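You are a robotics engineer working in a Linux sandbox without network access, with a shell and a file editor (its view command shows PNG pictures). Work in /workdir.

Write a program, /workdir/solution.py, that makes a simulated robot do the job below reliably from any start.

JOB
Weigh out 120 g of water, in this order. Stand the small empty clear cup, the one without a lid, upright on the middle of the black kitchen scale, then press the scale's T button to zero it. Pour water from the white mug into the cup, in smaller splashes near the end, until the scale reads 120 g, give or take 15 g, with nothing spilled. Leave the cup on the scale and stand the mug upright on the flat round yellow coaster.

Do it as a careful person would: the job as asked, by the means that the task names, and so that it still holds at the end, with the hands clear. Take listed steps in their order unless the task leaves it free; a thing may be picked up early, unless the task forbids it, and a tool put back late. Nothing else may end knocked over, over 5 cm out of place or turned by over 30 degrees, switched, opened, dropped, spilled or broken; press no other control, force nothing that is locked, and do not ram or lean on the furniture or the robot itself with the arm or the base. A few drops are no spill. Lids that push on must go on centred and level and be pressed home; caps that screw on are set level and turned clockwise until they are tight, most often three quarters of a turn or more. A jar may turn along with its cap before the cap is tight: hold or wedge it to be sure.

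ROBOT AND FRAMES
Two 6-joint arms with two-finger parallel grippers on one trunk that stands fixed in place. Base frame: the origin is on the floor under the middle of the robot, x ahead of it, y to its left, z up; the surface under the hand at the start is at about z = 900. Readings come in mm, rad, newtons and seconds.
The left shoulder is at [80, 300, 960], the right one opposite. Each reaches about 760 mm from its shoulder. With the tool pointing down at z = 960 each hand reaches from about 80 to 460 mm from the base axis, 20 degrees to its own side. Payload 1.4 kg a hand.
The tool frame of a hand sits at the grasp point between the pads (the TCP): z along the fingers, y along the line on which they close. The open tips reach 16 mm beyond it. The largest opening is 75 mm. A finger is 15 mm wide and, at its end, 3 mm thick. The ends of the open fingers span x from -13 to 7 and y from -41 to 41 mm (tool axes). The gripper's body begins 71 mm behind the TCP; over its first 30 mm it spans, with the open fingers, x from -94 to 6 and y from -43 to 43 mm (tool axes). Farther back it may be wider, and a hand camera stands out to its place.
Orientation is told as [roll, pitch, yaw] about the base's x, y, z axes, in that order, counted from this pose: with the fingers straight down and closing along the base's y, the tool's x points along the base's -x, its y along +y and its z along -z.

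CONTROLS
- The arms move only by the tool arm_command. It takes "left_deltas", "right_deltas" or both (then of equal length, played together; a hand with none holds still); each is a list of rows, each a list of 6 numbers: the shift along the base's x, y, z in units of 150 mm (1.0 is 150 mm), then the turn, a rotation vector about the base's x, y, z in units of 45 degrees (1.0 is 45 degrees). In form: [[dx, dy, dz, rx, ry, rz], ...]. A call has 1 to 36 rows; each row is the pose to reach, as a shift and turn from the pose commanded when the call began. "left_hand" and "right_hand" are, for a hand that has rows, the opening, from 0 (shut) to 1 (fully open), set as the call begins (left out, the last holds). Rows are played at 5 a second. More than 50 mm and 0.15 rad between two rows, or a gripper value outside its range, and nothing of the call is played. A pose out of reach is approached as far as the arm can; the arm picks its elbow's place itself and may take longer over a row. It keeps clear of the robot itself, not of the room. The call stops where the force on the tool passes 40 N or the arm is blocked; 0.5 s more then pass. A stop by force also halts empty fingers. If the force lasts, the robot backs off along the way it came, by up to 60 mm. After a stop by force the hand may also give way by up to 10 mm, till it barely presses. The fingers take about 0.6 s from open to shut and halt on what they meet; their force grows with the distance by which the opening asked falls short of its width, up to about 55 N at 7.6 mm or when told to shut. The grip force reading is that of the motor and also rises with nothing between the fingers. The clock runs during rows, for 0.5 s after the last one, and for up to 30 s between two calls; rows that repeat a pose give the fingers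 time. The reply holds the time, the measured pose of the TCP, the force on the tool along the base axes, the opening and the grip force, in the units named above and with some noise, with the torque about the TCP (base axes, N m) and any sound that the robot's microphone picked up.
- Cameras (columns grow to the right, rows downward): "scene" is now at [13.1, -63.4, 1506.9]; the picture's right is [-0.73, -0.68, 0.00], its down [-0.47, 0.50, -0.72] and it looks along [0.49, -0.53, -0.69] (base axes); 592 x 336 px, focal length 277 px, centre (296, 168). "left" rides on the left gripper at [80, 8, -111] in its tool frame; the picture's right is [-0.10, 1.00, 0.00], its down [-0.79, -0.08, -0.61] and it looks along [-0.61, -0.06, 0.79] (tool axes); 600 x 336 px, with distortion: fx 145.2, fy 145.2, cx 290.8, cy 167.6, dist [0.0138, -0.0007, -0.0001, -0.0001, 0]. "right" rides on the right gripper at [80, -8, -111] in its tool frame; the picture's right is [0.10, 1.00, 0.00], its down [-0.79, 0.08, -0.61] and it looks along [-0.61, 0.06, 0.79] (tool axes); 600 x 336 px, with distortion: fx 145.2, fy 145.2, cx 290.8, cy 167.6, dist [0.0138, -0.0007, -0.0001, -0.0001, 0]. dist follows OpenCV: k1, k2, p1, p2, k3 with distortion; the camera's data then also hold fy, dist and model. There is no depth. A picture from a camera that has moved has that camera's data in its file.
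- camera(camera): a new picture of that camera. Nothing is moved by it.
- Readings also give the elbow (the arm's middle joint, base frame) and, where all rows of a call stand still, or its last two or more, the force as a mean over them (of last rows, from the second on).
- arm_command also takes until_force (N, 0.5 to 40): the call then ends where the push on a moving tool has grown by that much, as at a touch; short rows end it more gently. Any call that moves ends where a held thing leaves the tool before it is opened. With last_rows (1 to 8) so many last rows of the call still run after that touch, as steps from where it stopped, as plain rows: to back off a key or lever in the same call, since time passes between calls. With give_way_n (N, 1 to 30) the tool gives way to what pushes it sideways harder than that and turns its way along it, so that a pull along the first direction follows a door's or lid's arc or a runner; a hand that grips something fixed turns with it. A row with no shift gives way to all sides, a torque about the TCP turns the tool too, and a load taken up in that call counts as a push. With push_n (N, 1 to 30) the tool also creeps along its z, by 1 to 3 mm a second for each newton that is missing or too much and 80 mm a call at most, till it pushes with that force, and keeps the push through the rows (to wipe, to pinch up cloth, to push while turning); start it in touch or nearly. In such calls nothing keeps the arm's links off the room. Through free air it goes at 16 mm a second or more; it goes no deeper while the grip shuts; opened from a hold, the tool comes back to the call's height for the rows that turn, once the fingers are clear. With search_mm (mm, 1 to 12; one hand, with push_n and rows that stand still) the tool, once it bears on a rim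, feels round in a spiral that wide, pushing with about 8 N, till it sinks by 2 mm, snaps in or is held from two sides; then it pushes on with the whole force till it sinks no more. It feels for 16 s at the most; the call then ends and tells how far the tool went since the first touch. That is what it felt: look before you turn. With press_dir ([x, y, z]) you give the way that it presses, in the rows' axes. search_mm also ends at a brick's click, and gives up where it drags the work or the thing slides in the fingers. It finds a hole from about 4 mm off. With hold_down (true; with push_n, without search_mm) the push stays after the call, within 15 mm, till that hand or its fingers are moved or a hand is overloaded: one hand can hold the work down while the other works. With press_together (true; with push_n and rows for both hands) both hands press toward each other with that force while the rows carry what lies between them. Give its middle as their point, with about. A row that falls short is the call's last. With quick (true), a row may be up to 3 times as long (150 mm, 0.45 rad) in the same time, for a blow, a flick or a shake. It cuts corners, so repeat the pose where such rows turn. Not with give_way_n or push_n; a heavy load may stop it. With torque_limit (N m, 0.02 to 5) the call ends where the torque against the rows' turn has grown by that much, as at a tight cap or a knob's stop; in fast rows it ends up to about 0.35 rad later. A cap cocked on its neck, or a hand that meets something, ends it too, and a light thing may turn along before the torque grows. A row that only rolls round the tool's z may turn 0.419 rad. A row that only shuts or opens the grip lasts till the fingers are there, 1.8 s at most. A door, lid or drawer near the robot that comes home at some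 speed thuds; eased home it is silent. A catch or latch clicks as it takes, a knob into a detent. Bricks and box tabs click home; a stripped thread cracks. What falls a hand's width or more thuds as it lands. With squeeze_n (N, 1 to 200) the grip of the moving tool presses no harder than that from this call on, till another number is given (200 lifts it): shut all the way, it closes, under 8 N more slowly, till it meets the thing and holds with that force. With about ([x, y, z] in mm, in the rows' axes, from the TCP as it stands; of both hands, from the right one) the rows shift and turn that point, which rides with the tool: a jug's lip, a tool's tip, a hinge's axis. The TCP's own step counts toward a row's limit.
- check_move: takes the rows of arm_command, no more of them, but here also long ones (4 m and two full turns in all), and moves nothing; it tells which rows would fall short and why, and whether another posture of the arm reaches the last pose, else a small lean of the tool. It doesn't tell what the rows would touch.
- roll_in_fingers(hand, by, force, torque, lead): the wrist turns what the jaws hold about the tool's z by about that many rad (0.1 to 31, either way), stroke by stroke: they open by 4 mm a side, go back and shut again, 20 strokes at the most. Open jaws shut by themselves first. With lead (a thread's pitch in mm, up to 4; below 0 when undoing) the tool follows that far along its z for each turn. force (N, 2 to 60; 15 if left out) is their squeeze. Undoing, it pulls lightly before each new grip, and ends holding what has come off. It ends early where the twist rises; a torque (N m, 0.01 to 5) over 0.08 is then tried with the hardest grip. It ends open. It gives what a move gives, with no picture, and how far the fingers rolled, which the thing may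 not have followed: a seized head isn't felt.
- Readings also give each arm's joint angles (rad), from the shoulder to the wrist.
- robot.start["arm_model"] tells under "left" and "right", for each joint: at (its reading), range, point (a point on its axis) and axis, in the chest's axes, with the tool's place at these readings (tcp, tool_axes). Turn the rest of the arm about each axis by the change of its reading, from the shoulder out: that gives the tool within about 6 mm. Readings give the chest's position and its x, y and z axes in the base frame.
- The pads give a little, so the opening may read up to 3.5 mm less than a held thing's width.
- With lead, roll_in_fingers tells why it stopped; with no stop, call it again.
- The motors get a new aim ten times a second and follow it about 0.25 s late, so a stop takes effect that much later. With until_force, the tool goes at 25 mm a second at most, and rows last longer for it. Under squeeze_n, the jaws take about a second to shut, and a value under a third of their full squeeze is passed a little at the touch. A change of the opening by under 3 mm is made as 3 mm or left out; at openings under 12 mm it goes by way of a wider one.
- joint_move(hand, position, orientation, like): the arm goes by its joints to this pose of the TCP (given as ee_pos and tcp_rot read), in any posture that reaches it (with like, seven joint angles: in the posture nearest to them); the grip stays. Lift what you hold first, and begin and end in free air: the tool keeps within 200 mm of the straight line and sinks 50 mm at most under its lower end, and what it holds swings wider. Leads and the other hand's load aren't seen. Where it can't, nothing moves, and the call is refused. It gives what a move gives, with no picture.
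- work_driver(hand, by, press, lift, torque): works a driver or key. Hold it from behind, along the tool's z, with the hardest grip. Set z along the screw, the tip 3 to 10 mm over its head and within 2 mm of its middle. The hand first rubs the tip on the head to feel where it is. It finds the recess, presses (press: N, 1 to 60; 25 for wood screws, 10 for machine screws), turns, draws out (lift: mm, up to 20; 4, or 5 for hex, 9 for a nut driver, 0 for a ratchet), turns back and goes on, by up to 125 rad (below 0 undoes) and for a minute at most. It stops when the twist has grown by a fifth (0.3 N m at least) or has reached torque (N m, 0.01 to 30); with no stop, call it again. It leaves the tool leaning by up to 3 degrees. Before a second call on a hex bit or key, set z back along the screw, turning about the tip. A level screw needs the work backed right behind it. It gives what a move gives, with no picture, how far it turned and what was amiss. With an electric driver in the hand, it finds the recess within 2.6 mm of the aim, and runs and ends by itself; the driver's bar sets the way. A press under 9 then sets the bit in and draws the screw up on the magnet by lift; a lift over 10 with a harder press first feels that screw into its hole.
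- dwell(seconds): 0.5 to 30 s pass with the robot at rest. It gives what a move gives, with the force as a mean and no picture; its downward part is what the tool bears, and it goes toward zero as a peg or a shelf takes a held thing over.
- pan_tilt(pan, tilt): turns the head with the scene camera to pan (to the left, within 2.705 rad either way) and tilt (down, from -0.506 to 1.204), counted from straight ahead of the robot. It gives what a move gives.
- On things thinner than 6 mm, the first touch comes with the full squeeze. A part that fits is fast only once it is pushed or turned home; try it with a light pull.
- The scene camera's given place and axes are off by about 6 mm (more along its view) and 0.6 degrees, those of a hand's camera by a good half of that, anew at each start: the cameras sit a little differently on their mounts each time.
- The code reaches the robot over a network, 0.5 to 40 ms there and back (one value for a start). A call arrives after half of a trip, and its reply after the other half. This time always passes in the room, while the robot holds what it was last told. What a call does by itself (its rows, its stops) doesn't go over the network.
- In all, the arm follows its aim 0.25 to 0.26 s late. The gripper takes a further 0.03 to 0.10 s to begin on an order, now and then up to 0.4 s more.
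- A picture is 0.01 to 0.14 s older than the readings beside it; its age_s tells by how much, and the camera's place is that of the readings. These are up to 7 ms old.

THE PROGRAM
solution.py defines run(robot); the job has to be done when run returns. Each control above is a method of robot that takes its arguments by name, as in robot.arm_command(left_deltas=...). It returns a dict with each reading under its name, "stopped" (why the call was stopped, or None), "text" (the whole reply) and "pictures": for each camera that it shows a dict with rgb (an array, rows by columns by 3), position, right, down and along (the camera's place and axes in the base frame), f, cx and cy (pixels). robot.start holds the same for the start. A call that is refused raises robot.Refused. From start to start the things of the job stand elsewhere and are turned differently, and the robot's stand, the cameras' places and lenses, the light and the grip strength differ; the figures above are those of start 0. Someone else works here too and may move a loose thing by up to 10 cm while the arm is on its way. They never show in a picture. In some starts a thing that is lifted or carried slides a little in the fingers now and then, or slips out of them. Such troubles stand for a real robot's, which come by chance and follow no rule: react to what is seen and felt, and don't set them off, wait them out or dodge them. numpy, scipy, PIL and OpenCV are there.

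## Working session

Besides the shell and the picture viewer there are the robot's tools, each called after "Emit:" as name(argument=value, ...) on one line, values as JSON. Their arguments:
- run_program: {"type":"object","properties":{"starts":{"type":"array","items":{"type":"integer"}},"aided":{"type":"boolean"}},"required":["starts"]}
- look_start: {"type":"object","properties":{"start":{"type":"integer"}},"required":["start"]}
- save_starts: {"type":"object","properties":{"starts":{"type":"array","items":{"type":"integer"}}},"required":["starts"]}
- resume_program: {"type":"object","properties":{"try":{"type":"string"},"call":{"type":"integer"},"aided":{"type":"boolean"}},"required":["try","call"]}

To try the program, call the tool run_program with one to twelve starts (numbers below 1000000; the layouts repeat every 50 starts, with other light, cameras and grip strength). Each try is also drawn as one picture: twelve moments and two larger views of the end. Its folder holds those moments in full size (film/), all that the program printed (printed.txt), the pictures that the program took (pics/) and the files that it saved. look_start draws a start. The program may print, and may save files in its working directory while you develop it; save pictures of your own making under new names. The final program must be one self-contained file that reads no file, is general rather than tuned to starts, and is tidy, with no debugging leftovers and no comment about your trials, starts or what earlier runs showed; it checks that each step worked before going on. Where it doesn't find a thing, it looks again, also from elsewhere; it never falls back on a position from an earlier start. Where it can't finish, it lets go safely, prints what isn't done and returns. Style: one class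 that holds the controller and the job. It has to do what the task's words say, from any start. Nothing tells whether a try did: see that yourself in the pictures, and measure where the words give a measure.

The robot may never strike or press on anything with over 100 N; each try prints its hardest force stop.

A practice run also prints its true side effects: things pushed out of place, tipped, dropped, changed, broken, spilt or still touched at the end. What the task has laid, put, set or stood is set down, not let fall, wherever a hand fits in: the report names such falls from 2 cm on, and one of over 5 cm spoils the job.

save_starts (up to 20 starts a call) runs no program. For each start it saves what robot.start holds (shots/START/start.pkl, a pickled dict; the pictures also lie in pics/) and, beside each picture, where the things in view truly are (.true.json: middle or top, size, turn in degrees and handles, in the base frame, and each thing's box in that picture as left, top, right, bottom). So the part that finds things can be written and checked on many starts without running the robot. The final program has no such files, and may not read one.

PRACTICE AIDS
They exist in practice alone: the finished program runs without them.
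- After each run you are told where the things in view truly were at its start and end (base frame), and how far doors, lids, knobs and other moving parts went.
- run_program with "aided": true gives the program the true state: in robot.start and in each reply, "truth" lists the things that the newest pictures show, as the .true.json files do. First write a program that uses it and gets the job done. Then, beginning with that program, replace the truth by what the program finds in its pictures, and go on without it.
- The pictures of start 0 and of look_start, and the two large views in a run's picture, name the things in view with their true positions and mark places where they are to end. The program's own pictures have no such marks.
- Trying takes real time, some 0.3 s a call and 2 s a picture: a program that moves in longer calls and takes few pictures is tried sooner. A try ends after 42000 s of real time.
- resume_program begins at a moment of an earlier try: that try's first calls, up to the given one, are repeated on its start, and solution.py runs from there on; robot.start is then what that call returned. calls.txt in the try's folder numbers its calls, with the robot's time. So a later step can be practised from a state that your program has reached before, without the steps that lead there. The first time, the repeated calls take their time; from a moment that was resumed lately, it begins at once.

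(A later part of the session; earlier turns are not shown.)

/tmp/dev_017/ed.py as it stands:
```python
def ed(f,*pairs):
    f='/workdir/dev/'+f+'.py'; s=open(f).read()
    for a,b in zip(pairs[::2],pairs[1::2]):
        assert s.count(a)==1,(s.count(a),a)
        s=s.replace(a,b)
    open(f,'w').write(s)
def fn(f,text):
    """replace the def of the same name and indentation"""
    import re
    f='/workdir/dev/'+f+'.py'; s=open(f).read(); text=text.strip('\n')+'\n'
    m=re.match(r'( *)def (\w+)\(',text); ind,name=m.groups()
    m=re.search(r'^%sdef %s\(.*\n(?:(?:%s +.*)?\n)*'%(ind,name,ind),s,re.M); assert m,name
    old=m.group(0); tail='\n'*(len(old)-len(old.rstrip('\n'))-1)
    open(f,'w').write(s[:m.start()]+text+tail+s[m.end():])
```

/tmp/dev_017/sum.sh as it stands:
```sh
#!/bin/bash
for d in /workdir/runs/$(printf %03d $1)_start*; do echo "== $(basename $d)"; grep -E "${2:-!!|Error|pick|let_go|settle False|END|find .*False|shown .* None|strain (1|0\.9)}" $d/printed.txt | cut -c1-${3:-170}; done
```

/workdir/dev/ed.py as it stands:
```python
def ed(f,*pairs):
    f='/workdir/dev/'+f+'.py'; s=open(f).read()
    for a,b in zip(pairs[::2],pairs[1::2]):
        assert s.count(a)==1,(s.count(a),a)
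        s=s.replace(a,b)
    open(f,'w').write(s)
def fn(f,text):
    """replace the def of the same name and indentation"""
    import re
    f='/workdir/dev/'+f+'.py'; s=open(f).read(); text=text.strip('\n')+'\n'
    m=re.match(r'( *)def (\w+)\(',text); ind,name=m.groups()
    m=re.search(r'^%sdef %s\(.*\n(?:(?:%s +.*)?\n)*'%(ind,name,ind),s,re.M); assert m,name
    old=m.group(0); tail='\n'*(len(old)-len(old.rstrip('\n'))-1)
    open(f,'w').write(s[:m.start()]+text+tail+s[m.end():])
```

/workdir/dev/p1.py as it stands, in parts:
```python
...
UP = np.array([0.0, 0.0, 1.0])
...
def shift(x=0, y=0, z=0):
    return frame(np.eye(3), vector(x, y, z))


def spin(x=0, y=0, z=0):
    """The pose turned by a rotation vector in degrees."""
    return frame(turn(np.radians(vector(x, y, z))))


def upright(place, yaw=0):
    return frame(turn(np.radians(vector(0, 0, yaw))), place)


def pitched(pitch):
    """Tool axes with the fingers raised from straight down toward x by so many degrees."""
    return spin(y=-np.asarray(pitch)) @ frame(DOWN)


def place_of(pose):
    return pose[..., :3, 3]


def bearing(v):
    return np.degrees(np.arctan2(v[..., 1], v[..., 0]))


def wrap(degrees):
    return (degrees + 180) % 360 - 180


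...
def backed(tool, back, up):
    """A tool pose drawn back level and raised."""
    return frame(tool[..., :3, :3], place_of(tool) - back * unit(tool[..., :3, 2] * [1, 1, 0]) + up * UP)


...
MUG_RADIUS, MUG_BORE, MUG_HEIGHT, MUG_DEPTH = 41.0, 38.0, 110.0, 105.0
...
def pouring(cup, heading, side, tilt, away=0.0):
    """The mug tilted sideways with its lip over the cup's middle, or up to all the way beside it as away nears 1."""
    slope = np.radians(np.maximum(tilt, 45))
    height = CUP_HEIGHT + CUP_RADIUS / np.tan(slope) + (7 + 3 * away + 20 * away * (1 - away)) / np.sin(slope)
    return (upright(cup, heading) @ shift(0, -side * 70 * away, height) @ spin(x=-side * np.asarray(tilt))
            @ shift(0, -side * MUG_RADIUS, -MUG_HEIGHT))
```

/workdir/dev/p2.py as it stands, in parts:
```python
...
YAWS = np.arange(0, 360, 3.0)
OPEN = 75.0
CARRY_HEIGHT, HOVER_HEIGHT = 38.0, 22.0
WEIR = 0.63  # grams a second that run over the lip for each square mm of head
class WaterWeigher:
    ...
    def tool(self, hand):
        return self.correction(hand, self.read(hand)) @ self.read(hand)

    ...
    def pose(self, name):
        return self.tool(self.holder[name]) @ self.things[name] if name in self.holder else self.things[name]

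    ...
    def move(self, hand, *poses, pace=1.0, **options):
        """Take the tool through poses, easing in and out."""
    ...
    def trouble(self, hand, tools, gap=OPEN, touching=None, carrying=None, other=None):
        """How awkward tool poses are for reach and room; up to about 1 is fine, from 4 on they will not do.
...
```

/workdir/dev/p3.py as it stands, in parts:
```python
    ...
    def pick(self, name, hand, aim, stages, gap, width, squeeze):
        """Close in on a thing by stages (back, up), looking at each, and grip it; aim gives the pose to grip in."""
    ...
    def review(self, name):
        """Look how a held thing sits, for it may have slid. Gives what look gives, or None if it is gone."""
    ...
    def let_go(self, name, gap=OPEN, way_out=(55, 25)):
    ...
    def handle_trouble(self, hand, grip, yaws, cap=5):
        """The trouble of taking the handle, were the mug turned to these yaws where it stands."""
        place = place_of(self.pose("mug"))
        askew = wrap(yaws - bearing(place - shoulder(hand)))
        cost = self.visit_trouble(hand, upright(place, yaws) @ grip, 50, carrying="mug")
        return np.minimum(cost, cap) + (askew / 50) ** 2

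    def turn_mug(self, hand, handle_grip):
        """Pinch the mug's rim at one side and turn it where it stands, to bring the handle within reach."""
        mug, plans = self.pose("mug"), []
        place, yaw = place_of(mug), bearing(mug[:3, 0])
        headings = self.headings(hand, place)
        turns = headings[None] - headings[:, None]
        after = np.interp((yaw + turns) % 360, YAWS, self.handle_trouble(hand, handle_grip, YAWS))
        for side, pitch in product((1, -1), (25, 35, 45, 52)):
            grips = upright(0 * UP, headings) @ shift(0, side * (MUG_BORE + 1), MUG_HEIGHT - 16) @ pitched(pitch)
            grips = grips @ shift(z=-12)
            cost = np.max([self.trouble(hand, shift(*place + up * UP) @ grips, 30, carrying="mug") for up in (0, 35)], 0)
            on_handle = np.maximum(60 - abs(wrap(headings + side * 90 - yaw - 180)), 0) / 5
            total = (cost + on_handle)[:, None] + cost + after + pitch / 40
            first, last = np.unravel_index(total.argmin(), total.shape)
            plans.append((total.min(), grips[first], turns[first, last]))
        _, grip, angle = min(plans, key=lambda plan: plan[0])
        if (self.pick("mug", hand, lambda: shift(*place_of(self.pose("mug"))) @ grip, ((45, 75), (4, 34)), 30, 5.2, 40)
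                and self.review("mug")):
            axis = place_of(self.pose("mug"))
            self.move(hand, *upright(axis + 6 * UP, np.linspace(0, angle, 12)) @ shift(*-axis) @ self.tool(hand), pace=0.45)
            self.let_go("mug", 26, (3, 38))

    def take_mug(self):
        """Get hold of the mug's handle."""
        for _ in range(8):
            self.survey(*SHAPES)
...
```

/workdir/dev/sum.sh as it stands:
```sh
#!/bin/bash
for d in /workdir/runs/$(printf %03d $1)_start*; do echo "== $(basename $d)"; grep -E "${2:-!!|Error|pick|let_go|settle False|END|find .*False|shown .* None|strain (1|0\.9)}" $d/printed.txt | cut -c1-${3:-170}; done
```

```bash
cd /workdir; dev/sum.sh 18 'read_weight \[|Done|Not done|Stopped|!!|cpu|set_down|pick' 130 | awk '/read_weight/{printf "%s g, ", $NF; next}{print}'
```

```text
== 018_start0
 27  43.5 pick ['cup', 'right', 75.0, 67.0, 8] -> True gap 67.9 cup[ 2 -1  0] tilt 0.0/0 mug[-2 -3  0] yaw+0
 44  59.4 set_down ['cup', 'scale'] -> True 
 76 107.2 pick ['mug', 'right', 50, 10.5, 200] -> True gap 10.5 cup[ 4 -2  0] mug[-1 -1  0] tilt 0.0/0 yaw-1
0 g, 76 g, 105 g, 116 g, 116 g, 143 182.5 set_down ['mug', 'coaster', 50] -> True 
Done: the scale shows 116 g.
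cpu 21 {'left': array([ 0.2, -0.5,  1.7, -3.2,  2.6,  0.9]), 'right': array([ 0.3, -0.5,  0.7, -1.6,  2.4, -0.4])}
== 018_start10
 24  37.8 pick ['cup', 'left', 75.0, 67.0, 8] -> True gap 66.3 cup[-1  2  0] tilt 0.0/0 mug[ 0 -2  0] yaw-3
 41  54.6 set_down ['cup', 'scale'] -> True 
 72 102.1 pick ['mug', 'right', 30, 5.2, 40] -> True gap 5.4 cup[ 0 -1  0] mug[-2 -2  0] tilt 0.0/0 yaw-4
 91 130.2 pick ['mug', 'right', 50, 10.5, 200] -> True gap 10.0 cup[ 1 -1  0] mug[ 1 -2  0] tilt 0.0/0 yaw+0
0 g, 92 g, 109 g, 120 g, 120 g, 157 201.2 set_down ['mug', 'coaster', 50] -> True 
Done: the scale shows 120 g.
cpu 22 {'left': array([ 0.9, -0. , -1.3,  3.7,  0.7,  1.4]), 'right': array([ 0.7,  0.5, -0.2,  0. , -0.5, -3.7])}
== 018_start2
 22  38.5 pick ['cup', 'left', 75.0, 67.0, 8] -> True gap 67.8 cup[ 0  1 -1] tilt 0.0/0 mug[ 2 -3  0] yaw+0
 41  58.0 set_down ['cup', 'scale'] -> True 
 76 109.3 pick ['mug', 'right', 30, 5.2, 40] -> True gap 6.7 cup[4 1 0] mug[ 4  8 -1] tilt 0.0/1 yaw+13
 99 147.7 pick ['mug', 'right', 50, 10.5, 200] -> True gap 10.2 cup[3 1 0] mug[ 1 -3  0] tilt 0.0/0 yaw+1
0 g, 70 g, 101 g, 113 g, 123 g, 123 g, 184 237.9 set_down ['mug', 'coaster', 50] -> True 
Done: the scale shows 123 g.
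cpu 25 {'left': array([-1. , -1.4,  1.3, -3.9, -2.2,  1.3]), 'right': array([ 0.1, -0.4,  1.1, -3.4,  0.6, -0.7])}
== 018_start25
 24  36.4 pick ['cup', 'left', 75.0, 67.0, 8] -> False gap 75.0 cup[ 52 -30   0] mug[ 1 -2  0] yaw+0
 37  54.8 pick ['cup', 'left', 75.0, 67.0, 8] -> True gap 68.5 cup[-3 -2  0] tilt 0.0/0 mug[ 2 -2  0] yaw+0
 54  74.7 set_down ['cup', 'scale'] -> True 
 89 124.6 pick ['mug', 'right', 50, 10.5, 200] -> True gap 10.4 cup[ 1 -1  0] mug[-2 -3  0] tilt 0.0/0 yaw+2
0 g, 86 g, 105 g, 114 g, 123 g, 123 g, 168 210.9 set_down ['mug', 'coaster', 50] -> True 
Done: the scale shows 123 g.
cpu 26 {'left': array([-0.4, -1.2,  0.9, -0.4, -1.2, -0.3]), 'right': array([-0.3,  1.5, -0.5,  1.1, -1.8, -5.7])}
== 018_start29
 23  36.3 pick ['cup', 'left', 75.0, 67.0, 8] -> True gap 68.3 cup[-3  3  0] tilt 0.0/0 mug[-1 -7  0] yaw-16
 40  54.0 set_down ['cup', 'scale'] -> True 
 74 104.6 pick ['mug', 'right', 30, 5.2, 40] -> True gap 7.0 cup[1 1 0] mug[15  6  0] tilt 0.0/1 yaw+13
 96 139.6 pick ['mug', 'right', 50, 10.5, 200] -> True gap 10.5 cup[ 1  1 -1] mug[ 4 -5  0] tilt 0.0/0 yaw+2
0 g, 78 g, 105 g, 116 g, 116 g, 175 226.1 set_down ['mug', 'coaster', 50] -> True 
Done: the scale shows 116 g.
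cpu 22 {'left': array([ 0.2, -1.5,  2.3,  0.2, -1.2, -2.3]), 'right': array([ 1.1, -2. ,  2.9, -2.6,  0.1, -0.3])}
== 018_start34
 24  39.6 pick ['cup', 'left', 75.0, 67.0, 8] -> True gap 68.5 cup[-2 -1  0] tilt 0.0/0 mug[-11 -16   0] yaw-51
 40  57.2 set_down ['cup', 'scale'] -> True 
 71 105.4 pick ['mug', 'right', 30, 5.2, 40] -> True gap 6.1 cup[ 1 -1  0] mug[-3  5 -1] tilt 0.0/2 yaw+5
 92 140.2 pick ['mug', 'right', 50, 10.5, 200] -> True gap 10.3 cup[ 1 -1 -1] mug[-3 -2  0] tilt 0.0/0 yaw+0
0 g, 89 g, 107 g, 117 g, 117 g, 164 218.8 set_down ['mug', 'coaster', 50] -> True 
Done: the scale shows 117 g.
cpu 24 {'left': array([ 0.5,  1.5, -1.6,  1.8,  1.4,  1.7]), 'right': array([-1.3,  0.5, -0.3,  1. , -0.5,  1.5])}
== 018_start37
 20  34.2 pick ['cup', 'left', 75.0, 67.0, 8] -> True gap 67.3 cup[-1  0  0] tilt 0.0/0 mug[ 0 -1  0] yaw-1
 37  50.3 set_down ['cup', 'scale'] -> True 
 74 101.0 pick ['mug', 'right', 50, 10.5, 200] -> True gap 10.4 cup[1 2 0] mug[ 1 -2  0] tilt 0.0/0 yaw+0
0 g, 70 g, 108 g, 119 g, 119 g, 152 183.0 set_down ['mug', 'coaster', 50] -> True 
Done: the scale shows 119 g.
cpu 23 {'left': array([ 0.3,  0.8, -0.9,  1.5, -0.3,  3.6]), 'right': array([ 1.8, -0.7,  1. , -3. ,  3.4,  0.9])}
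== 018_start42
 23  40.1 pick ['cup', 'left', 75.0, 67.0, 8] -> True gap 70.6 cup[-1  1 -1] tilt 0.0/0 mug[ 0 -1  0] yaw+0
 44  63.1 set_down ['cup', 'scale'] -> True 
 81 120.5 pick ['mug', 'right', 50, 10.5, 200] -> True gap 10.3 cup[1 1 0] mug[0 0 0] tilt 0.0/0 yaw+0
0 g, !!STOP 95 stopped in row 11 (right hand): the held thing left the tool; the commanded pose is now the measured one
 95 137.8 !!short right [ -4.5   0.7 -54.2] [-2.   8.8  0.4]
 98 143.3 set_down ['mug'] -> False 
110 169.9 pick ['mug', 'right', 30, 5.2, 40] -> False gap 30.0 cup[ 0  1 -1] mug[ 1 -2  0] yaw+0
117 182.9 !!short right [41.1 22.2 46. ] [  2.8 -11.3  -0.8]
118 184.2 pick ['mug', 'right', 30, 5.2, 40] -> False gap 30.0 cup[ 1  1 -1] mug[ 2 -2  0] yaw+0
137 211.4 pick ['mug', 'right', 30, 5.2, 40] -> False gap 30.0 cup[ 0  1 -1] mug[ 2 -2  0] yaw-1
148 231.6 pick ['mug', 'right', 30, 5.2, 40] -> False gap 30.0 cup[ 1  1 -1] mug[ 2 -2  0] yaw-1
159 249.0 !!short right [ 40.4  21.7 -18. ] [ 1.  -2.5 -0.1]
160 250.4 pick ['mug', 'right', 30, 5.2, 40] -> False gap 30.0 cup[ 1  1 -1] mug[ 2 -2  0] yaw-1
170 266.7 !!short right [ 33.9  18.9 -54.1] [-1.2  3.4 -0.1]
171 268.0 pick ['mug', 'right', 30, 5.2, 40] -> False gap 30.0 cup[ 1  0 -1] mug[ 2 -2  0] yaw-1
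188 290.4 pick ['mug', 'right', 30, 5.2, 40] -> False gap 30.0 cup[ 1  0 -1] mug[ 2 -2  0] yaw-1
198 309.6 pick ['mug', 'right', 30, 5.2, 40] -> False gap 30.0 cup[ 1  0 -1] mug[ 2 -2  0] yaw-1
!!EXC Traceback (most recent call last):
Stopped: cannot get hold of the mug.
Not done: pour 120 g, stand the mug on the coaster, leave 120 g on the scale.
cpu 20 {'left': array([ 0.5, -0.4,  1.4,  1.1,  1.2,  3.9]), 'right': array([0. , 1.7, 2.1, 5.1, 1.6, 4.9])}
== 018_start5
 16  29.1 pick ['cup', 'left', 75.0, 67.0, 8] -> False gap 75.1 cup[ 31 -91   0] mug[ -9 -20   0] yaw-53
 29  47.5 pick ['cup', 'left', 75.0, 67.0, 8] -> True gap 68.7 cup[ 2  4 -1] tilt 0.0/0 mug[ -9 -20   0] yaw-54
 48  67.8 set_down ['cup', 'scale'] -> True 
 84 120.3 pick ['mug', 'right', 30, 5.2, 40] -> True gap 6.8 cup[1 0 0] mug[4 5 0] tilt 0.0/1 yaw+9
105 153.5 pick ['mug', 'right', 30, 5.2, 40] -> True gap 7.1 cup[ 1  0 -1] mug[ 2 -1  0] tilt 0.0/1 yaw+6
126 185.1 pick ['mug', 'right', 50, 10.5, 200] -> True gap 10.2 cup[ 2  0 -1] mug[-2 -4  0] tilt 0.0/0 yaw+1
0 g, !!STOP 139 stopped in row 17 (right hand): the held thing left the tool; the commanded pose is now the measured one
139 200.3 !!short right [ -6.4  11.7 -41.1] [-3.   6.4  1.5]
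142 205.7 set_down ['mug'] -> False 
156 229.9 pick ['mug', 'right', 50, 10.5, 200] -> True gap 9.2 cup[ 2  0 -1] mug[ 5 -1 -3] tilt 0.0/3 yaw+1
3 g, 83 g, 107 g, 118 g, 118 g, 229 304.8 set_down ['mug', 'coaster', 50] -> True 
Done: the scale shows 118 g.
cpu 28 {'left': array([ 0.3, -0.7,  0.7, -2.3,  1.8,  4. ]), 'right': array([-0.7, -0.4,  1.1, -0.5,  0. ,  3.3])}
== 018_start7
 20  34.2 pick ['cup', 'left', 75.0, 67.0, 8] -> True gap 68.1 cup[1 2 0] tilt 0.0/0 mug[ 0 -4  0] yaw+0
 37  51.0 set_down ['cup', 'scale'] -> True 
 68  96.3 pick ['mug', 'right', 30, 5.2, 40] -> True gap 5.2 cup[1 1 0] mug[ 0 -7 -1] tilt 0.0/1 yaw-5
 90 127.3 pick ['mug', 'right', 50, 10.5, 200] -> True gap 10.4 cup[2 1 0] mug[-1 -3  0] tilt 0.0/0 yaw+0
0 g, 87 g, 107 g, 117 g, 117 g, 166 212.3 set_down ['mug', 'coaster', 50] -> True 
Done: the scale shows 117 g.
cpu 24 {'left': array([ 0.1,  0.9, -1.4, -0. , -0.4,  0.4]), 'right': array([-0.9, -0.6,  1. , -1.7, -0.8,  1. ])}
```

```bash
cd /workdir && grep -v '^$' runs/018_start42/printed.txt | grep -v look | sed -n '14,100p' | cut -c1-170
```

```text
 41  57.8 let_go cup ([734.0, -7.0, 962.0], 3, [917.0, 1007.0]) [8.6, -3.6, 1.6]
 44  63.1 set_down ['cup', 'scale'] -> True 
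 44  63.1  travel left [ 179.  502. 1070.] az 59 pitch 29 strain 0.00
 46  69.9 survey ['scale', 'cup'] -> None  sc+100/0 co+100/0 mu+76/0 cu+77/0 cup[1 2 0] mug[ 0 -1  0] yaw+0
 46  69.9  travel right [606. -75. 985.] az 22 pitch 48 strain 0.20
 61  92.3   shown right 0
 62  92.3   shown scene 0
 62  92.3  travel right [ 176. -505. 1070.] az -60 pitch 29 strain 0.00
 63  99.9 tare [] -> None 
 64  99.9 survey ['scale', 'coaster', 'mug', 'cup'] -> None  sc+100/0 co+100/0 mu+92/1 cu+83/0 cup[1 2 0] mug[0 0 0] yaw-1
 66  99.9  travel right [ 524. -189. 1076.] az 11 pitch 70 strain 0.00
 81 120.5 pick ['mug', 'right', 50, 10.5, 200] -> True gap 10.3 cup[1 1 0] mug[0 0 0] tilt 0.0/0 yaw+0
 82 120.5  travel left [ 605.   93. 1017.] az -11 pitch 45 strain 0.32
 86 128.0   shown left 0
 88 130.0   shown left 0
 88 130.0 read_weight ['left'] -> 0 
 90 134.2    trail 8 [-2.  -0.7  4.6] [-0.  -0.4 -0. ]
 94 134.2  travel right [ 706. -135. 1015.] az 23 pitch 70 strain 0.17
!!STOP 95 stopped in row 11 (right hand): the held thing left the tool; the commanded pose is now the measured one
 95 137.8    trail 13 [ -4.5   0.7 -54.2] [-2.   8.8  0.4]
 95 137.8 !!short right [ -4.5   0.7 -54.2] [-2.   8.8  0.4]
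 95 137.8 let_go mug ([714.0, -164.0, 955.0], 0, [900.0, 1010.0]) [3.0, 0.2, 1.0]
 98 143.3 set_down ['mug'] -> False 
 98 143.3  travel left [ 179.  502. 1070.] az 59 pitch 29 strain 0.00
 99 149.3  travel right [ 176. -505. 1070.] az -60 pitch 29 strain 0.00
101 155.1 find ['mug'] -> True [ 702.5 -146.6  900. ]
101 155.1 survey ['scale', 'coaster', 'mug', 'cup'] -> None  sc+92/0 co+76/0 ~ mu-17/3 mu+94/1 cu+73/0 cup[ 0  1 -1] mug[ 1 -2  0] yaw+1
102 155.1 survey ['scale', 'coaster', 'mug', 'cup'] -> None  sc+97/0 co+100/0 mu+94/0 cu+83/0 cup[ 0  1 -1] mug[ 1 -2  0] yaw+0
103 155.1  travel right [ 636. -139. 1076.] az 29 pitch 51 strain 1.06
109 168.5   settle False right 5 [ 3.1  0.5 15.3] [ 0.4 -2.1 -0.1]
110 169.9 pick ['mug', 'right', 30, 5.2, 40] -> False gap 30.0 cup[ 0  1 -1] mug[ 1 -2  0] yaw+0
110 169.9 turn_mug ['right'] -> None 
110 169.9  travel right [ 176. -505. 1070.] az -60 pitch 29 strain 0.00
112 175.5 survey ['scale', 'coaster', 'mug', 'cup'] -> None  sc+98/0 co+100/0 mu+92/0 cu+84/0 cup[ 1  1 -1] mug[ 2 -2  0] yaw+0
113 175.5  travel right [ 637. -139. 1076.] az 29 pitch 52 strain 1.06
117 182.9 !!short right [41.1 22.2 46. ] [  2.8 -11.3  -0.8]
118 184.2 pick ['mug', 'right', 30, 5.2, 40] -> False gap 30.0 cup[ 1  1 -1] mug[ 2 -2  0] yaw+0
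118 184.2 turn_mug ['right'] -> None 
118 184.2  travel right [ 176. -505. 1070.] az -60 pitch 29 strain 0.00
121 191.8 survey ['scale', 'coaster', 'mug', 'cup'] -> None  sc+98/0 co+100/0 mu+94/0 cu+81/0 cup[ 1  1 -1] mug[ 2 -2  0] yaw-1
122 191.8  travel right [ 638. -139. 1076.] az 29 pitch 51 strain 1.09
128 203.4   settle True right 5 [ 0.   1.  -7.4] [-0.3  1.8  0.1]
136 209.8   settle False right 5 [ 11.4   6.2 -16.5] [-0.6  3.1 -0.1]
137 211.4 pick ['mug', 'right', 30, 5.2, 40] -> False gap 30.0 cup[ 0  1 -1] mug[ 2 -2  0] yaw-1
137 211.4 turn_mug ['right'] -> None 
137 211.4  travel right [ 176. -505. 1070.] az -60 pitch 29 strain 0.00
140 218.9 survey ['scale', 'coaster', 'mug', 'cup'] -> None  sc+98/0 co+100/0 mu+94/0 cu+81/0 cup[ 1  1 -1] mug[ 2 -2  0] yaw-1
141 218.9  travel right [ 639. -138. 1076.] az 29 pitch 51 strain 1.10
147 230.2   settle False right 5 [ 7.   1.8 20.6] [ 0.7 -3.2  0.1]
148 231.6 pick ['mug', 'right', 30, 5.2, 40] -> False gap 30.0 cup[ 1  1 -1] mug[ 2 -2  0] yaw-1
148 231.6 turn_mug ['right'] -> None 
148 231.6  travel right [ 176. -505. 1070.] az -60 pitch 29 strain 0.00
150 237.2 survey ['scale', 'coaster', 'mug', 'cup'] -> None  sc+98/0 co+100/0 mu+95/0 cu+81/0 cup[ 1  1 -1] mug[ 2 -2  0] yaw-1
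151 237.2  travel right [ 639. -138. 1076.] az 29 pitch 52 strain 1.10
159 249.0 !!short right [ 40.4  21.7 -18. ] [ 1.  -2.5 -0.1]
160 250.4 pick ['mug', 'right', 30, 5.2, 40] -> False gap 30.0 cup[ 1  1 -1] mug[ 2 -2  0] yaw-1
160 250.4 turn_mug ['right'] -> None 
160 250.4  travel right [ 176. -505. 1070.] az -60 pitch 29 strain 0.00
162 256.0 survey ['scale', 'coaster', 'mug', 'cup'] -> None  sc+97/0 co+100/0 mu+94/0 cu+81/0 cup[ 1  1 -1] mug[ 2 -2  0] yaw-1
163 256.0  travel right [ 640. -138. 1076.] az 29 pitch 51 strain 1.11
170 266.7 !!short right [ 33.9  18.9 -54.1] [-1.2  3.4 -0.1]
171 268.0 pick ['mug', 'right', 30, 5.2, 40] -> False gap 30.0 cup[ 1  0 -1] mug[ 2 -2  0] yaw-1
171 268.0 turn_mug ['right'] -> None 
171 268.0  travel right [ 176. -505. 1070.] az -60 pitch 29 strain 0.00
173 273.8 survey ['scale', 'coaster', 'mug', 'cup'] -> None  sc+98/0 co+100/0 mu+95/0 cu+83/0 cup[ 1  0 -1] mug[ 2 -2  0] yaw-1
174 273.8  travel right [ 640. -138. 1076.] az 29 pitch 51 strain 1.12
187 289.1   settle False right 5 [22.3  9.4 10.7] [ 0.6 -2.5 -0.1]
188 290.4 pick ['mug', 'right', 30, 5.2, 40] -> False gap 30.0 cup[ 1  0 -1] mug[ 2 -2  0] yaw-1
188 290.4 turn_mug ['right'] -> None 
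188 290.4  travel right [ 176. -505. 1070.] az -60 pitch 29 strain 0.00
190 296.2 survey ['scale', 'coaster', 'mug', 'cup'] -> None  sc+98/0 co+100/0 mu+95/0 cu+83/0 cup[ 1  0 -1] mug[ 2 -2  0] yaw-1
191 296.2  travel right [ 640. -138. 1076.] az 29 pitch 51 strain 1.12
197 308.3   settle False right 5 [ 2.4  0.6 11.9] [ 0.4 -1.  -0. ]
198 309.6 pick ['mug', 'right', 30, 5.2, 40] -> False gap 30.0 cup[ 1  0 -1] mug[ 2 -2  0] yaw-1
198 309.6 turn_mug ['right'] -> None 
198 309.6  travel right [ 176. -505. 1070.] az -60 pitch 29 strain 0.00
!!EXC Traceback (most recent call last):
  File "solution.py", line 1437, in g
    try: step()
         ~~~~^^
  File "solution.py", line 1264, in pour
    self.pour_with(self.take_mug())
                   ~~~~~~~~~~~~~^^
  File "solution.py", line 1203, in take_mug
    raise RuntimeError("cannot get hold of the mug")
RuntimeError: cannot get hold of the mug
Stopped: cannot get hold of the mug.
```

View /workdir/runs/018_start5/film.png

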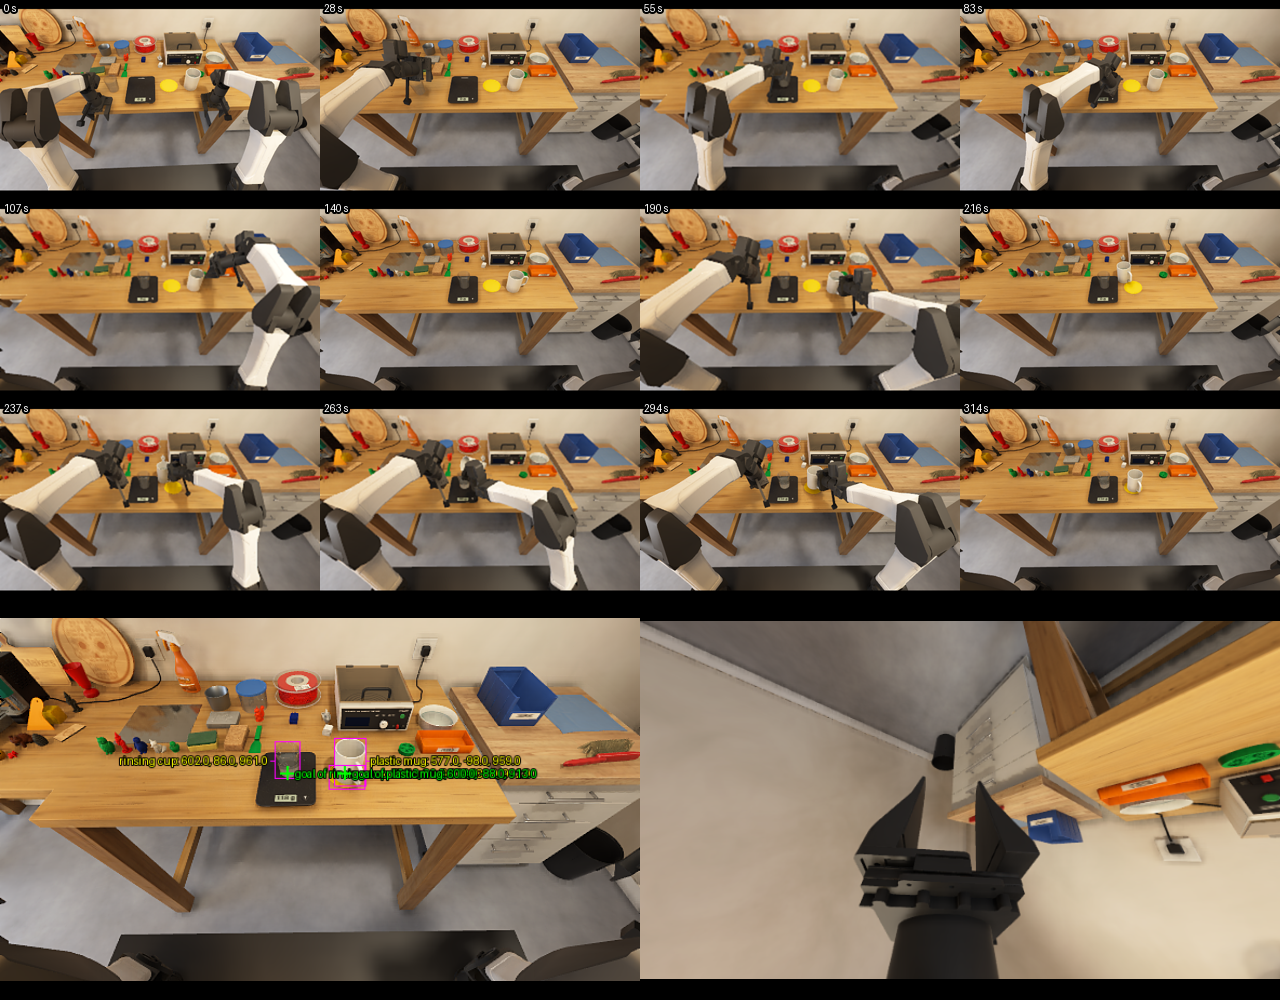

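```bash
cd /workdir && grep -v '^$' runs/018_start5/printed.txt | awk '$1>=126' | cut -c1-200 | head -60
```

```text
126 185.1 pick ['mug', 'right', 50, 10.5, 200] -> True gap 10.2 cup[ 2  0 -1] mug[-2 -4  0] tilt 0.0/0 yaw+1
127 185.1  travel left [ 476.  198. 1068.] az 12 pitch 47 strain 0.00
129 189.8   look L sc+98/0 co+63/0 mu+78/0 cu+54/0   E  cup[ 1  0 -1] mug[-3 -4  1] tilt 0.7/0 yaw+1
130 189.8   shown left 0
132 191.7   shown left 0
132 191.7 read_weight ['left'] -> 0 
138 195.6   look R sc+69/0 co+71/0 mu+78/0 cu+40/0 |S sc+100/0 co+100/0 mu+91/0 cu+73/0 |L sc+98/0 co+61/0 mu+63/0 cu+54/0   E  cup[ 2  0 -1] mug[-2 -4  1] tilt 0.8/1 yaw+0
138 195.6  travel right [ 614.  -51. 1005.] az 36 pitch 59 strain 0.00
139 200.3    trail 21 [ -6.4  11.7 -41.1] [-3.   6.4  1.5]
139 200.3 !!short right [ -6.4  11.7 -41.1] [-3.   6.4  1.5]
139 200.3 let_go mug ([650.0, -44.0, 959.0], 4, [899.0, 1018.0]) [0.8, -0.5, -0.1]
142 205.7 set_down ['mug'] -> False 
142 205.7  travel left [ 181.  501. 1070.] az 58 pitch 29 strain 0.00
143 210.1  travel right [ 174. -506. 1070.] az -61 pitch 30 strain 0.00
145 215.8 survey ['scale', 'coaster', 'mug', 'cup'] -> None  sc+100/0 ~ co+86/2 mu+66/9 cu+75/0 cup[ 2  0 -1] mug[ 6  0 -3] yaw+1
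146 215.8 survey ['scale', 'coaster', 'mug', 'cup'] -> None  sc+100/0 co+97/0 mu+70/0 cu+71/0 cup[ 2  0 -1] mug[ 6  0 -3] yaw+0
147 215.8  travel right [ 566. -121. 1068.] az 35 pitch 59 strain 0.00
150 221.7   look S sc+100/0 co+95/0 mu+77/0 cu+73/0 |R f56[-1.7  1.8  0. ] sc+90/0 co+73/0 mu+55/2 cu+67/0   E  cup[ 1  0 -1] mug[ 4  0 -3] yaw+0
153 224.1   look S sc+100/0 co+100/0 mu+78/0 cu+77/0 |R f53[-1.8  1.9 -0. ] sc-44/0 co+65/0 mu+54/0 cu+47/0   E  cup[ 2  0 -1] mug[ 5  0 -3] yaw+0
156 229.9 pick ['mug', 'right', 50, 10.5, 200] -> True gap 9.2 cup[ 2  0 -1] mug[ 5 -1 -3] tilt 0.0/3 yaw+1
157 229.9  travel left [ 481.  171. 1037.] az 12 pitch 37 strain 0.00
159 234.8   look L sc+86/0 co+65/0 mu-33/0 cu+58/0   E  cup[ 2 -1 -1] mug[ 5 -2 -3] tilt 0.0/3 yaw+1
160 234.8   shown left 4
162 236.8   shown left 3
162 236.8 read_weight ['left'] -> 3 
168 240.7   look R sc-16/7 co+96/0 mu+59/0 cu-33/0 |S sc+100/0 co+100/0 mu+84/0 cu+73/0 |L sc+95/0 co+66/0 mu+52/1 cu+52/0   E  cup[ 2 -1 -1] mug[ 2 -4  0] tilt 0.2/4 yaw+0
168 240.7  travel right [ 616.  -47. 1004.] az 35 pitch 59 strain 0.00
173 242.9   look R sc-60/0 co+100/0 mu+76/0 cu+50/0 |S sc+100/0 co+100/0 mu+83/0 cu+77/0 |L sc+97/0 co+66/0 mu+55/0 cu+58/0   E  cup[ 1 -1 -1] mug[ 2 -3  1] tilt 1.0/4 yaw+0
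174 247.4    trail 18 [ 0.6 -1.4  6.3] [-0.  -0.5  0.5]
180 249.7   look R sc+81/1 co+100/0 mu+68/0 cu+60/0 |S sc+100/0 mu+57/0 cu+80/0 |L sc+91/0 co+70/0 mu-43/1 cu+47/0   E  cup[ 1  0 -1] mug[ 4 -3  2] tilt 39.7/40
183 253.6 plan_splash [70.2] -> [48.2 51.2 58.2 58.7 59.2 59.7 60.2 60.7 61.2 61.8 62.3 62.8 63.3 63.8 64.3 64.8 65.3 58.3 55.1] in_mug 254
184 255.7    trail 8 [ 0.1 -1.1 -3.5] [-0.3  0.2 -0.4]
185 259.9    trail 18 [ 0.5 -0.8  1.3] [-0.1  0.1 -0.2]
187 261.4   shown left 83
189 263.2   shown left 83
189 263.2 read_weight ['left'] -> 83 
193 263.2   look R sc+72/0 co+100/0 mu+69/0 cu+50/0 |S sc+100/0 mu+82/0 ~ cu+89/0 |L sc+85/0 co+70/0 mu-44/1 cu+54/0   E  cup[-3  2 -1] mug[ 4 -2  2] tilt 54.8/56
195 266.5 plan_splash [22.2] -> [56.1 59.1 66.1 66.5 66.9 67.3 67.7 60.7 57.6] in_mug 184
197 269.7    trail 8 [0.  0.7 1.4] [ 0.3  0.  -0.1]
199 271.2   shown left 107
201 273.1   shown left 107
201 273.1 read_weight ['left'] -> 107 
205 273.1   look R sc+71/0 co+94/0 mu+73/0 cu+48/0 |S sc+100/0 mu+83/0 cu+92/0 |L sc+85/0 co+70/0 mu+63/1 cu+60/0   E  cup[-2  1 -1] mug[ 4 -1  0] tilt 57.8/59
207 276.5 plan_splash [10] -> [58.5 61.4 68.1 68.1 68.1 61.1 58.6] in_mug 163
211 280.9   shown left 118
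213 282.7   shown left 118
213 282.7 read_weight ['left'] -> 118 
214 288.9    trail 25 [ 0.7  0.8 -7.8] [-0.3  0.8 -0.1]
215 288.9   shown left 118
217 290.7   shown left 118
217 290.7 read_weight ['left'] -> 118 
217 290.7  travel right [ 541. -117.  984.] az 20 pitch 63 strain 0.00
218 294.1    trail 11 [-0.8  0.6 -1.2] [ 0.1  0.1 -0.2]
222 294.1   look R sc+62/0 co+69/0 mu+69/0 cu+47/0 |S sc+100/0 co+100/0 mu+86/0 cu+50/0 |L sc+85/0 co+93/0 mu-23/1 cu+64/0   E  cup[-2  1 -1] mug[ 4 -2 -2] tilt 1.3/3 yaw+0
226 299.6 let_go mug ([578.0, -98.0, 961.0], 2, [904.0, 1018.0]) [-1.9, -1.2, 1.2]
229 304.8 set_down ['mug', 'coaster', 50] -> True 
229 304.8  travel right [ 174. -506. 1070.] az -61 pitch 30 strain 0.00
230 309.7  travel left [ 181.  501. 1070.] az 58 pitch 29 strain 0.00
232 314.3 survey ['mug'] -> None  sc+100/0 co+64/0 mu+66/0 cu+47/0 cup[-3  1 -1] mug[ 0 -2  0] yaw+0
233 314.3 survey ['scale', 'cup'] -> None  sc+100/0 co+66/0 mu+67/0 cu+45/0 cup[-3  1 -1] mug[-1 -2  0] yaw+0
```

```bash
cd /workdir && grep -H 'left the tool' runs/*/printed.txt | cut -c1-90; dev/sum.sh 18 'let_go' 120 | paste -sd' ' | sed 's/== /\n/g' | cut -c1-420; for s in 5 10; do grep -v '^$' runs/018_start$s/printed.txt | grep -A14 'plan_splash \[7' | grep -E 'trail|look' | cut -c1-200| head -4; done
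```

```text
runs/012_start5/printed.txt:!!STOP 157 stopped in row 21 (right hand): the held thing left
runs/015_start3/printed.txt:!!STOP 263 stopped in row 6 (right hand): the held thing left 
runs/018_start42/printed.txt:!!STOP 95 stopped in row 11 (right hand): the held thing left
runs/018_start5/printed.txt:!!STOP 139 stopped in row 17 (right hand): the held thing left

018_start0  41  54.5 let_go cup ([488.0, -358.0, 963.0], 3, [918.0, 1008.0]) [-0.4, 0.3, 1.3] 140 177.3 let_go mug ([408.0, -549.0, 961.0], 2, [904.0, 1018.0]) [-0.1, 1.0, 0.6] 
018_start10  38  49.4 let_go cup ([552.0, -14.0, 961.0], 2, [918.0, 1005.0]) [1.5, -0.8, 2.2]  77 109.4 let_go mug ([501.0, -281.0, 956.0], 1, [900.0, 1012.0]) [-3.3, -1.2, -2.5] 154 196.0 let_go mug ([659.0, -267.0, 961.0], 2, [904.0, 1019.0]) [-0.1, 0.5, 2.7] 
018_start2  38  52.7 let_go cup ([597.0, 87.0, 961.0], 1, [918.0, 1004.0]) [-5.3, 1.1, -0.8]  82 122.0 let_go mug ([442.0, -125.0, 955.0], 0, [900.0, 1010.0]) [2.0, 2.2, 0.1] 181 232.7 let_go mug ([701.0, -186.0, 960.0], 1, [904.0, 1016.0]) [-1.7, -0.3, 4.1] 
018_start25  51  69.4 let_go cup ([497.0, -63.0, 961.0], 2, [918.0, 1005.0]) [-0.5, 1.0, 3.0] 165 205.7 let_go mug ([608.0, -287.0, 960.0], 1, [904.0, 1017.0]) [0.6, 0.1, 2.8] 
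018_start29  37  49.0 let_go cup ([648.0, 85.0, 961.0], 1, [918.0, 1004.0]) [-0.1, -1.2, 1.7]  80 114.8 let_go mug ([545.0, -213.0, 956.0], 3, [897.0, 1015.0]) [-3.5, -2.0, -1.0] 172 220.9 let_go mug ([737.0, -118.0, 960.0], 1, [904.0, 1017.0]) [-10.8, -3.4, 0.0] 
018_start34  37  52.0 let_go cup ([601.0, -61.0, 961.0], 0, [918.0, 1004.0]) [-2.7, 1.6, -0.5]  77 118.1 let_go mug ([472.0, -323.0, 956.0], 2, [899.0, 1013.0]) [-5.8, -2.1, -4.7] 161 213.4 let_go mug ([674.0, -294.0, 961.0], 3, [904.0, 1019.0]) [0.6, -0.1, 2.4] 
018_start37  34  45.4 let_go cup ([549.0, 137.0, 961.0], 0, [918.0, 1004.0]) [-0.5, -0.7, 1.9] 149 177.9 let_go mug ([630.0, -43.0, 960.0], 1, [904.0, 1016.0]) [-0.7, 0.9, 2.2] 
018_start42  41  57.8 let_go cup ([734.0, -7.0, 962.0], 3, [917.0, 1007.0]) [8.6, -3.6, 1.6]  95 137.8 let_go mug ([714.0, -164.0, 955.0], 0, [900.0, 1010.0]) [3.0, 0.2, 1.0] 
018_start5  45  62.6 let_go cup ([599.0, 86.0, 963.0], 3, [918.0, 1008.0]) [1.2, -0.9, 1.3]  90 129.3 let_go mug ([593.0, -228.0, 955.0], 0, [900.0, 1010.0]) [-5.2, -2.9, -2.1] 110 161.3 let_go mug ([565.0, -213.0, 955.0], 0, [900.0, 1010.0]) [-5.6, -3.7, -2.4] 139 200.3 let_go mug ([650.0, -44.0, 959.0], 4, [899.0, 1018.0]) [0.8, -0.5, -0.1] 226 299.6 let_go mug ([578.0, -98.0, 961.0], 2, [904.0, 1018.0]) [-1.9, -1.
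018_start7  34  46.0 let_go cup ([548.0, 138.0, 962.0], 2, [918.0, 1005.0]) [1.4, 0.5, 2.9]  73 102.0 let_go mug ([436.0, -174.0, 956.0], 1, [900.0, 1013.0]) [-5.0, -3.4, -4.9] 163 206.7 let_go mug ([601.0, -126.0, 961.0], 2, [903.0, 1019.0]) [-3.9, -1.9, 0.2]
184 255.7    trail 8 [ 0.1 -1.1 -3.5] [-0.3  0.2 -0.4]
185 259.9    trail 18 [ 0.5 -0.8  1.3] [-0.1  0.1 -0.2]
193 263.2   look R sc+72/0 co+100/0 mu+69/0 cu+50/0 |S sc+100/0 mu+82/0 ~ cu+89/0 |L sc+85/0 co+70/0 mu-44/1 cu+54/0   E  cup[-3  2 -1] mug[ 4 -2  2] tilt 54.8/56
197 269.7    trail 8 [0.  0.7 1.4] [ 0.3  0.  -0.1]
116 156.3    trail 8 [ 1.3  0.2 -2.3] [-0.   0.1 -0. ]
117 160.4    trail 18 [0.6 0.8 1.8] [0.5 0.1 0.1]
125 163.7   look R sc+70/0 mu+76/0 cu+62/0 |S sc+100/0 co+100/0 mu+71/0 cu+100/0 |L sc+82/0 co+55/0 mu-49/3 cu+43/0   E  cup[ 0  0 -1] mug[-2 -3  1] tilt 56.3/57
135 171.0   look R sc+73/0 mu+71/0 cu+60/0 |S sc+100/0 co+100/0 mu+86/0 cu+96/0 |L sc+83/0 co+57/0 mu-49/3 cu+45/0   E  cup[ 0  0 -1] mug[-3 -2  2] tilt 57.6/58
```

```bash
cd /workdir && ./py - <<'E'
from ed import *
fn('p3','''
    def turn_mug(self, hand, handle_grip):
        """Pinch the mug's rim at one side and turn it where it stands, to bring the handle within reach."""
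        mug, plans, stages = self.pose("mug"), [], ((55, 70), (4, 32))
        place, yaw = place_of(mug), bearing(mug[:3, 0])
        headings = self.headings(hand, place)
        turns = headings[None] - headings[:, None]
        after = np.interp((yaw + turns) % 360, YAWS, self.handle_trouble(hand, handle_grip, YAWS))
        for side, (pitch, depth, ahead) in product((1, -1), RIM_GRIPS):
            grips = (spin(z=headings) @ shift(ahead, side * (MUG_BORE + 1), MUG_HEIGHT - depth)
                     @ pitched(pitch) @ shift(z=-12))
            cost = np.max([self.trouble(hand, backed(shift(*place) @ grips, *stage), 30, carrying="mug")
                           for stage in ((0, 0), *stages)], 0)
            on_handle = np.maximum(60 - abs(wrap(headings + side * 90 - yaw - 180)), 0) / 5
            total = (cost + on_handle)[:, None] + cost + after + (pitch / 42) ** 2
            first, last = np.unravel_index(total.argmin(), total.shape)
            plans.append((total.min(), grips[first], turns[first, last]))
        _, grip, angle = min(plans, key=lambda plan: plan[0])
        if (self.pick("mug", hand, lambda: shift(*place_of(self.pose("mug"))) @ grip, stages, 30, 5.2, 40)
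                and self.review("mug")):
            axis = place_of(self.pose("mug"))
            swing = upright(axis + 6 * UP, np.linspace(0, angle, 12)) @ shift(*-axis)
            self.move(hand, *swing @ self.tool(hand), pace=0.45)
            self.let_go("mug", 26, (3, 38))
''')
ed('p2','''CARRY_HEIGHT, HOVER''','''RIM_GRIPS = ((25, 16, 0), (35, 16, 2), (45, 16, 5), (52, 14, 7), (60, 10, 8), (66, 7, 9))  # pitch, depth, ahead
CARRY_HEIGHT, HOVER''')
ed('p1','(7 + 3 * away + 20','(9 + away + 20')
E
./build dry; cat dev/dry.py
```

```text
1469 solution.py
_ps=Dev.plan_splash
Dev.plan_splash=lambda s,g:_ps(s,g)-22
def _dry(s,hand,tool_at,tilts,*a):
    s.dry=True
    for t in (tilts[:3],tilts[2:10],tilts[9:-2],tilts[-3:]): WaterWeigher.splash(s,hand,tool_at,t)
Dev.splash=_dry
_rw=Dev.read_weight
Dev.read_weight=lambda s,*a:_rw(s,*a)+120*hasattr(s,'dry')
```

Emit:
resume_program(try="018_start42", call=101, aided=true)

```text
start 42: the program ran to its end; ended at 565 s after 309 calls; force stops 0; side effects: spilled 11 ml or g; something was spilt; picture: runs/019_start42/film.png
truly, at the start (base frame, mm): rinsing cup middle [629.0, 184.0, 943.0], turned 126.0 degrees; kitchen scale pan top [748.0, -10.0, 918.0], turned -90.0 degrees; kitchen scale tare button middle [644.0, -65.0, 919.0], slid to -0.0 (shut 0.0, open 2.0); plastic mug middle [662.0, -161.0, 955.0], turned -170.0 degrees; round coaster middle [823.0, -255.0, 902.0], turned -60.0 degrees; kitchen scale middle [730.0, -10.0, 909.0], turned -90.0 degrees
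truly, at the end (base frame, mm): rinsing cup middle [738.0, -12.0, 961.0], turned 120.0 degrees; kitchen scale pan top [748.0, -9.0, 918.0], turned -90.0 degrees; kitchen scale tare button middle [645.0, -65.0, 919.0], slid to -0.0 (shut 0.0, open 2.0); plastic mug middle [810.0, -257.0, 959.0], turned -176.0 degrees; round coaster middle [823.0, -255.0, 902.0], turned -60.0 degrees
truly, parts that move: kitchen scale tare button slides from 0 (shut) to 2 (open) mm: -0 at the start, -0 to 2 on the way, -0 at the end; dryer heat dial turns from -45 (shut) to 45 (open) degrees: -45 at the start, -45 to -45 on the way, -45 at the end; dryer power switch slides from 0 (shut) to 9 (open) mm: 0 at the start, 0 to 0 on the way, 0 at the end; green sun gear turns from 0 (shut) to 360 (open) degrees: 0 at the start, 0 to 0 on the way, 0 at the end; green gear turns from 0 (shut) to 360 (open) degrees: -0 at the start, -0 to -0 on the way, -0 at the end; green gear turns from 0 (shut) to 360 (open) degrees: -0 at the start, -0 to -0 on the way, -0 at the end; green gear turns from 0 (shut) to 360 (open) degrees: -0 at the start, -0 to -0 on the way, -0 at the end; green gear turns from 0 (shut) to 360 (open) degrees: -0 at the start, -0 to -0 on the way, -0 at the end
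```

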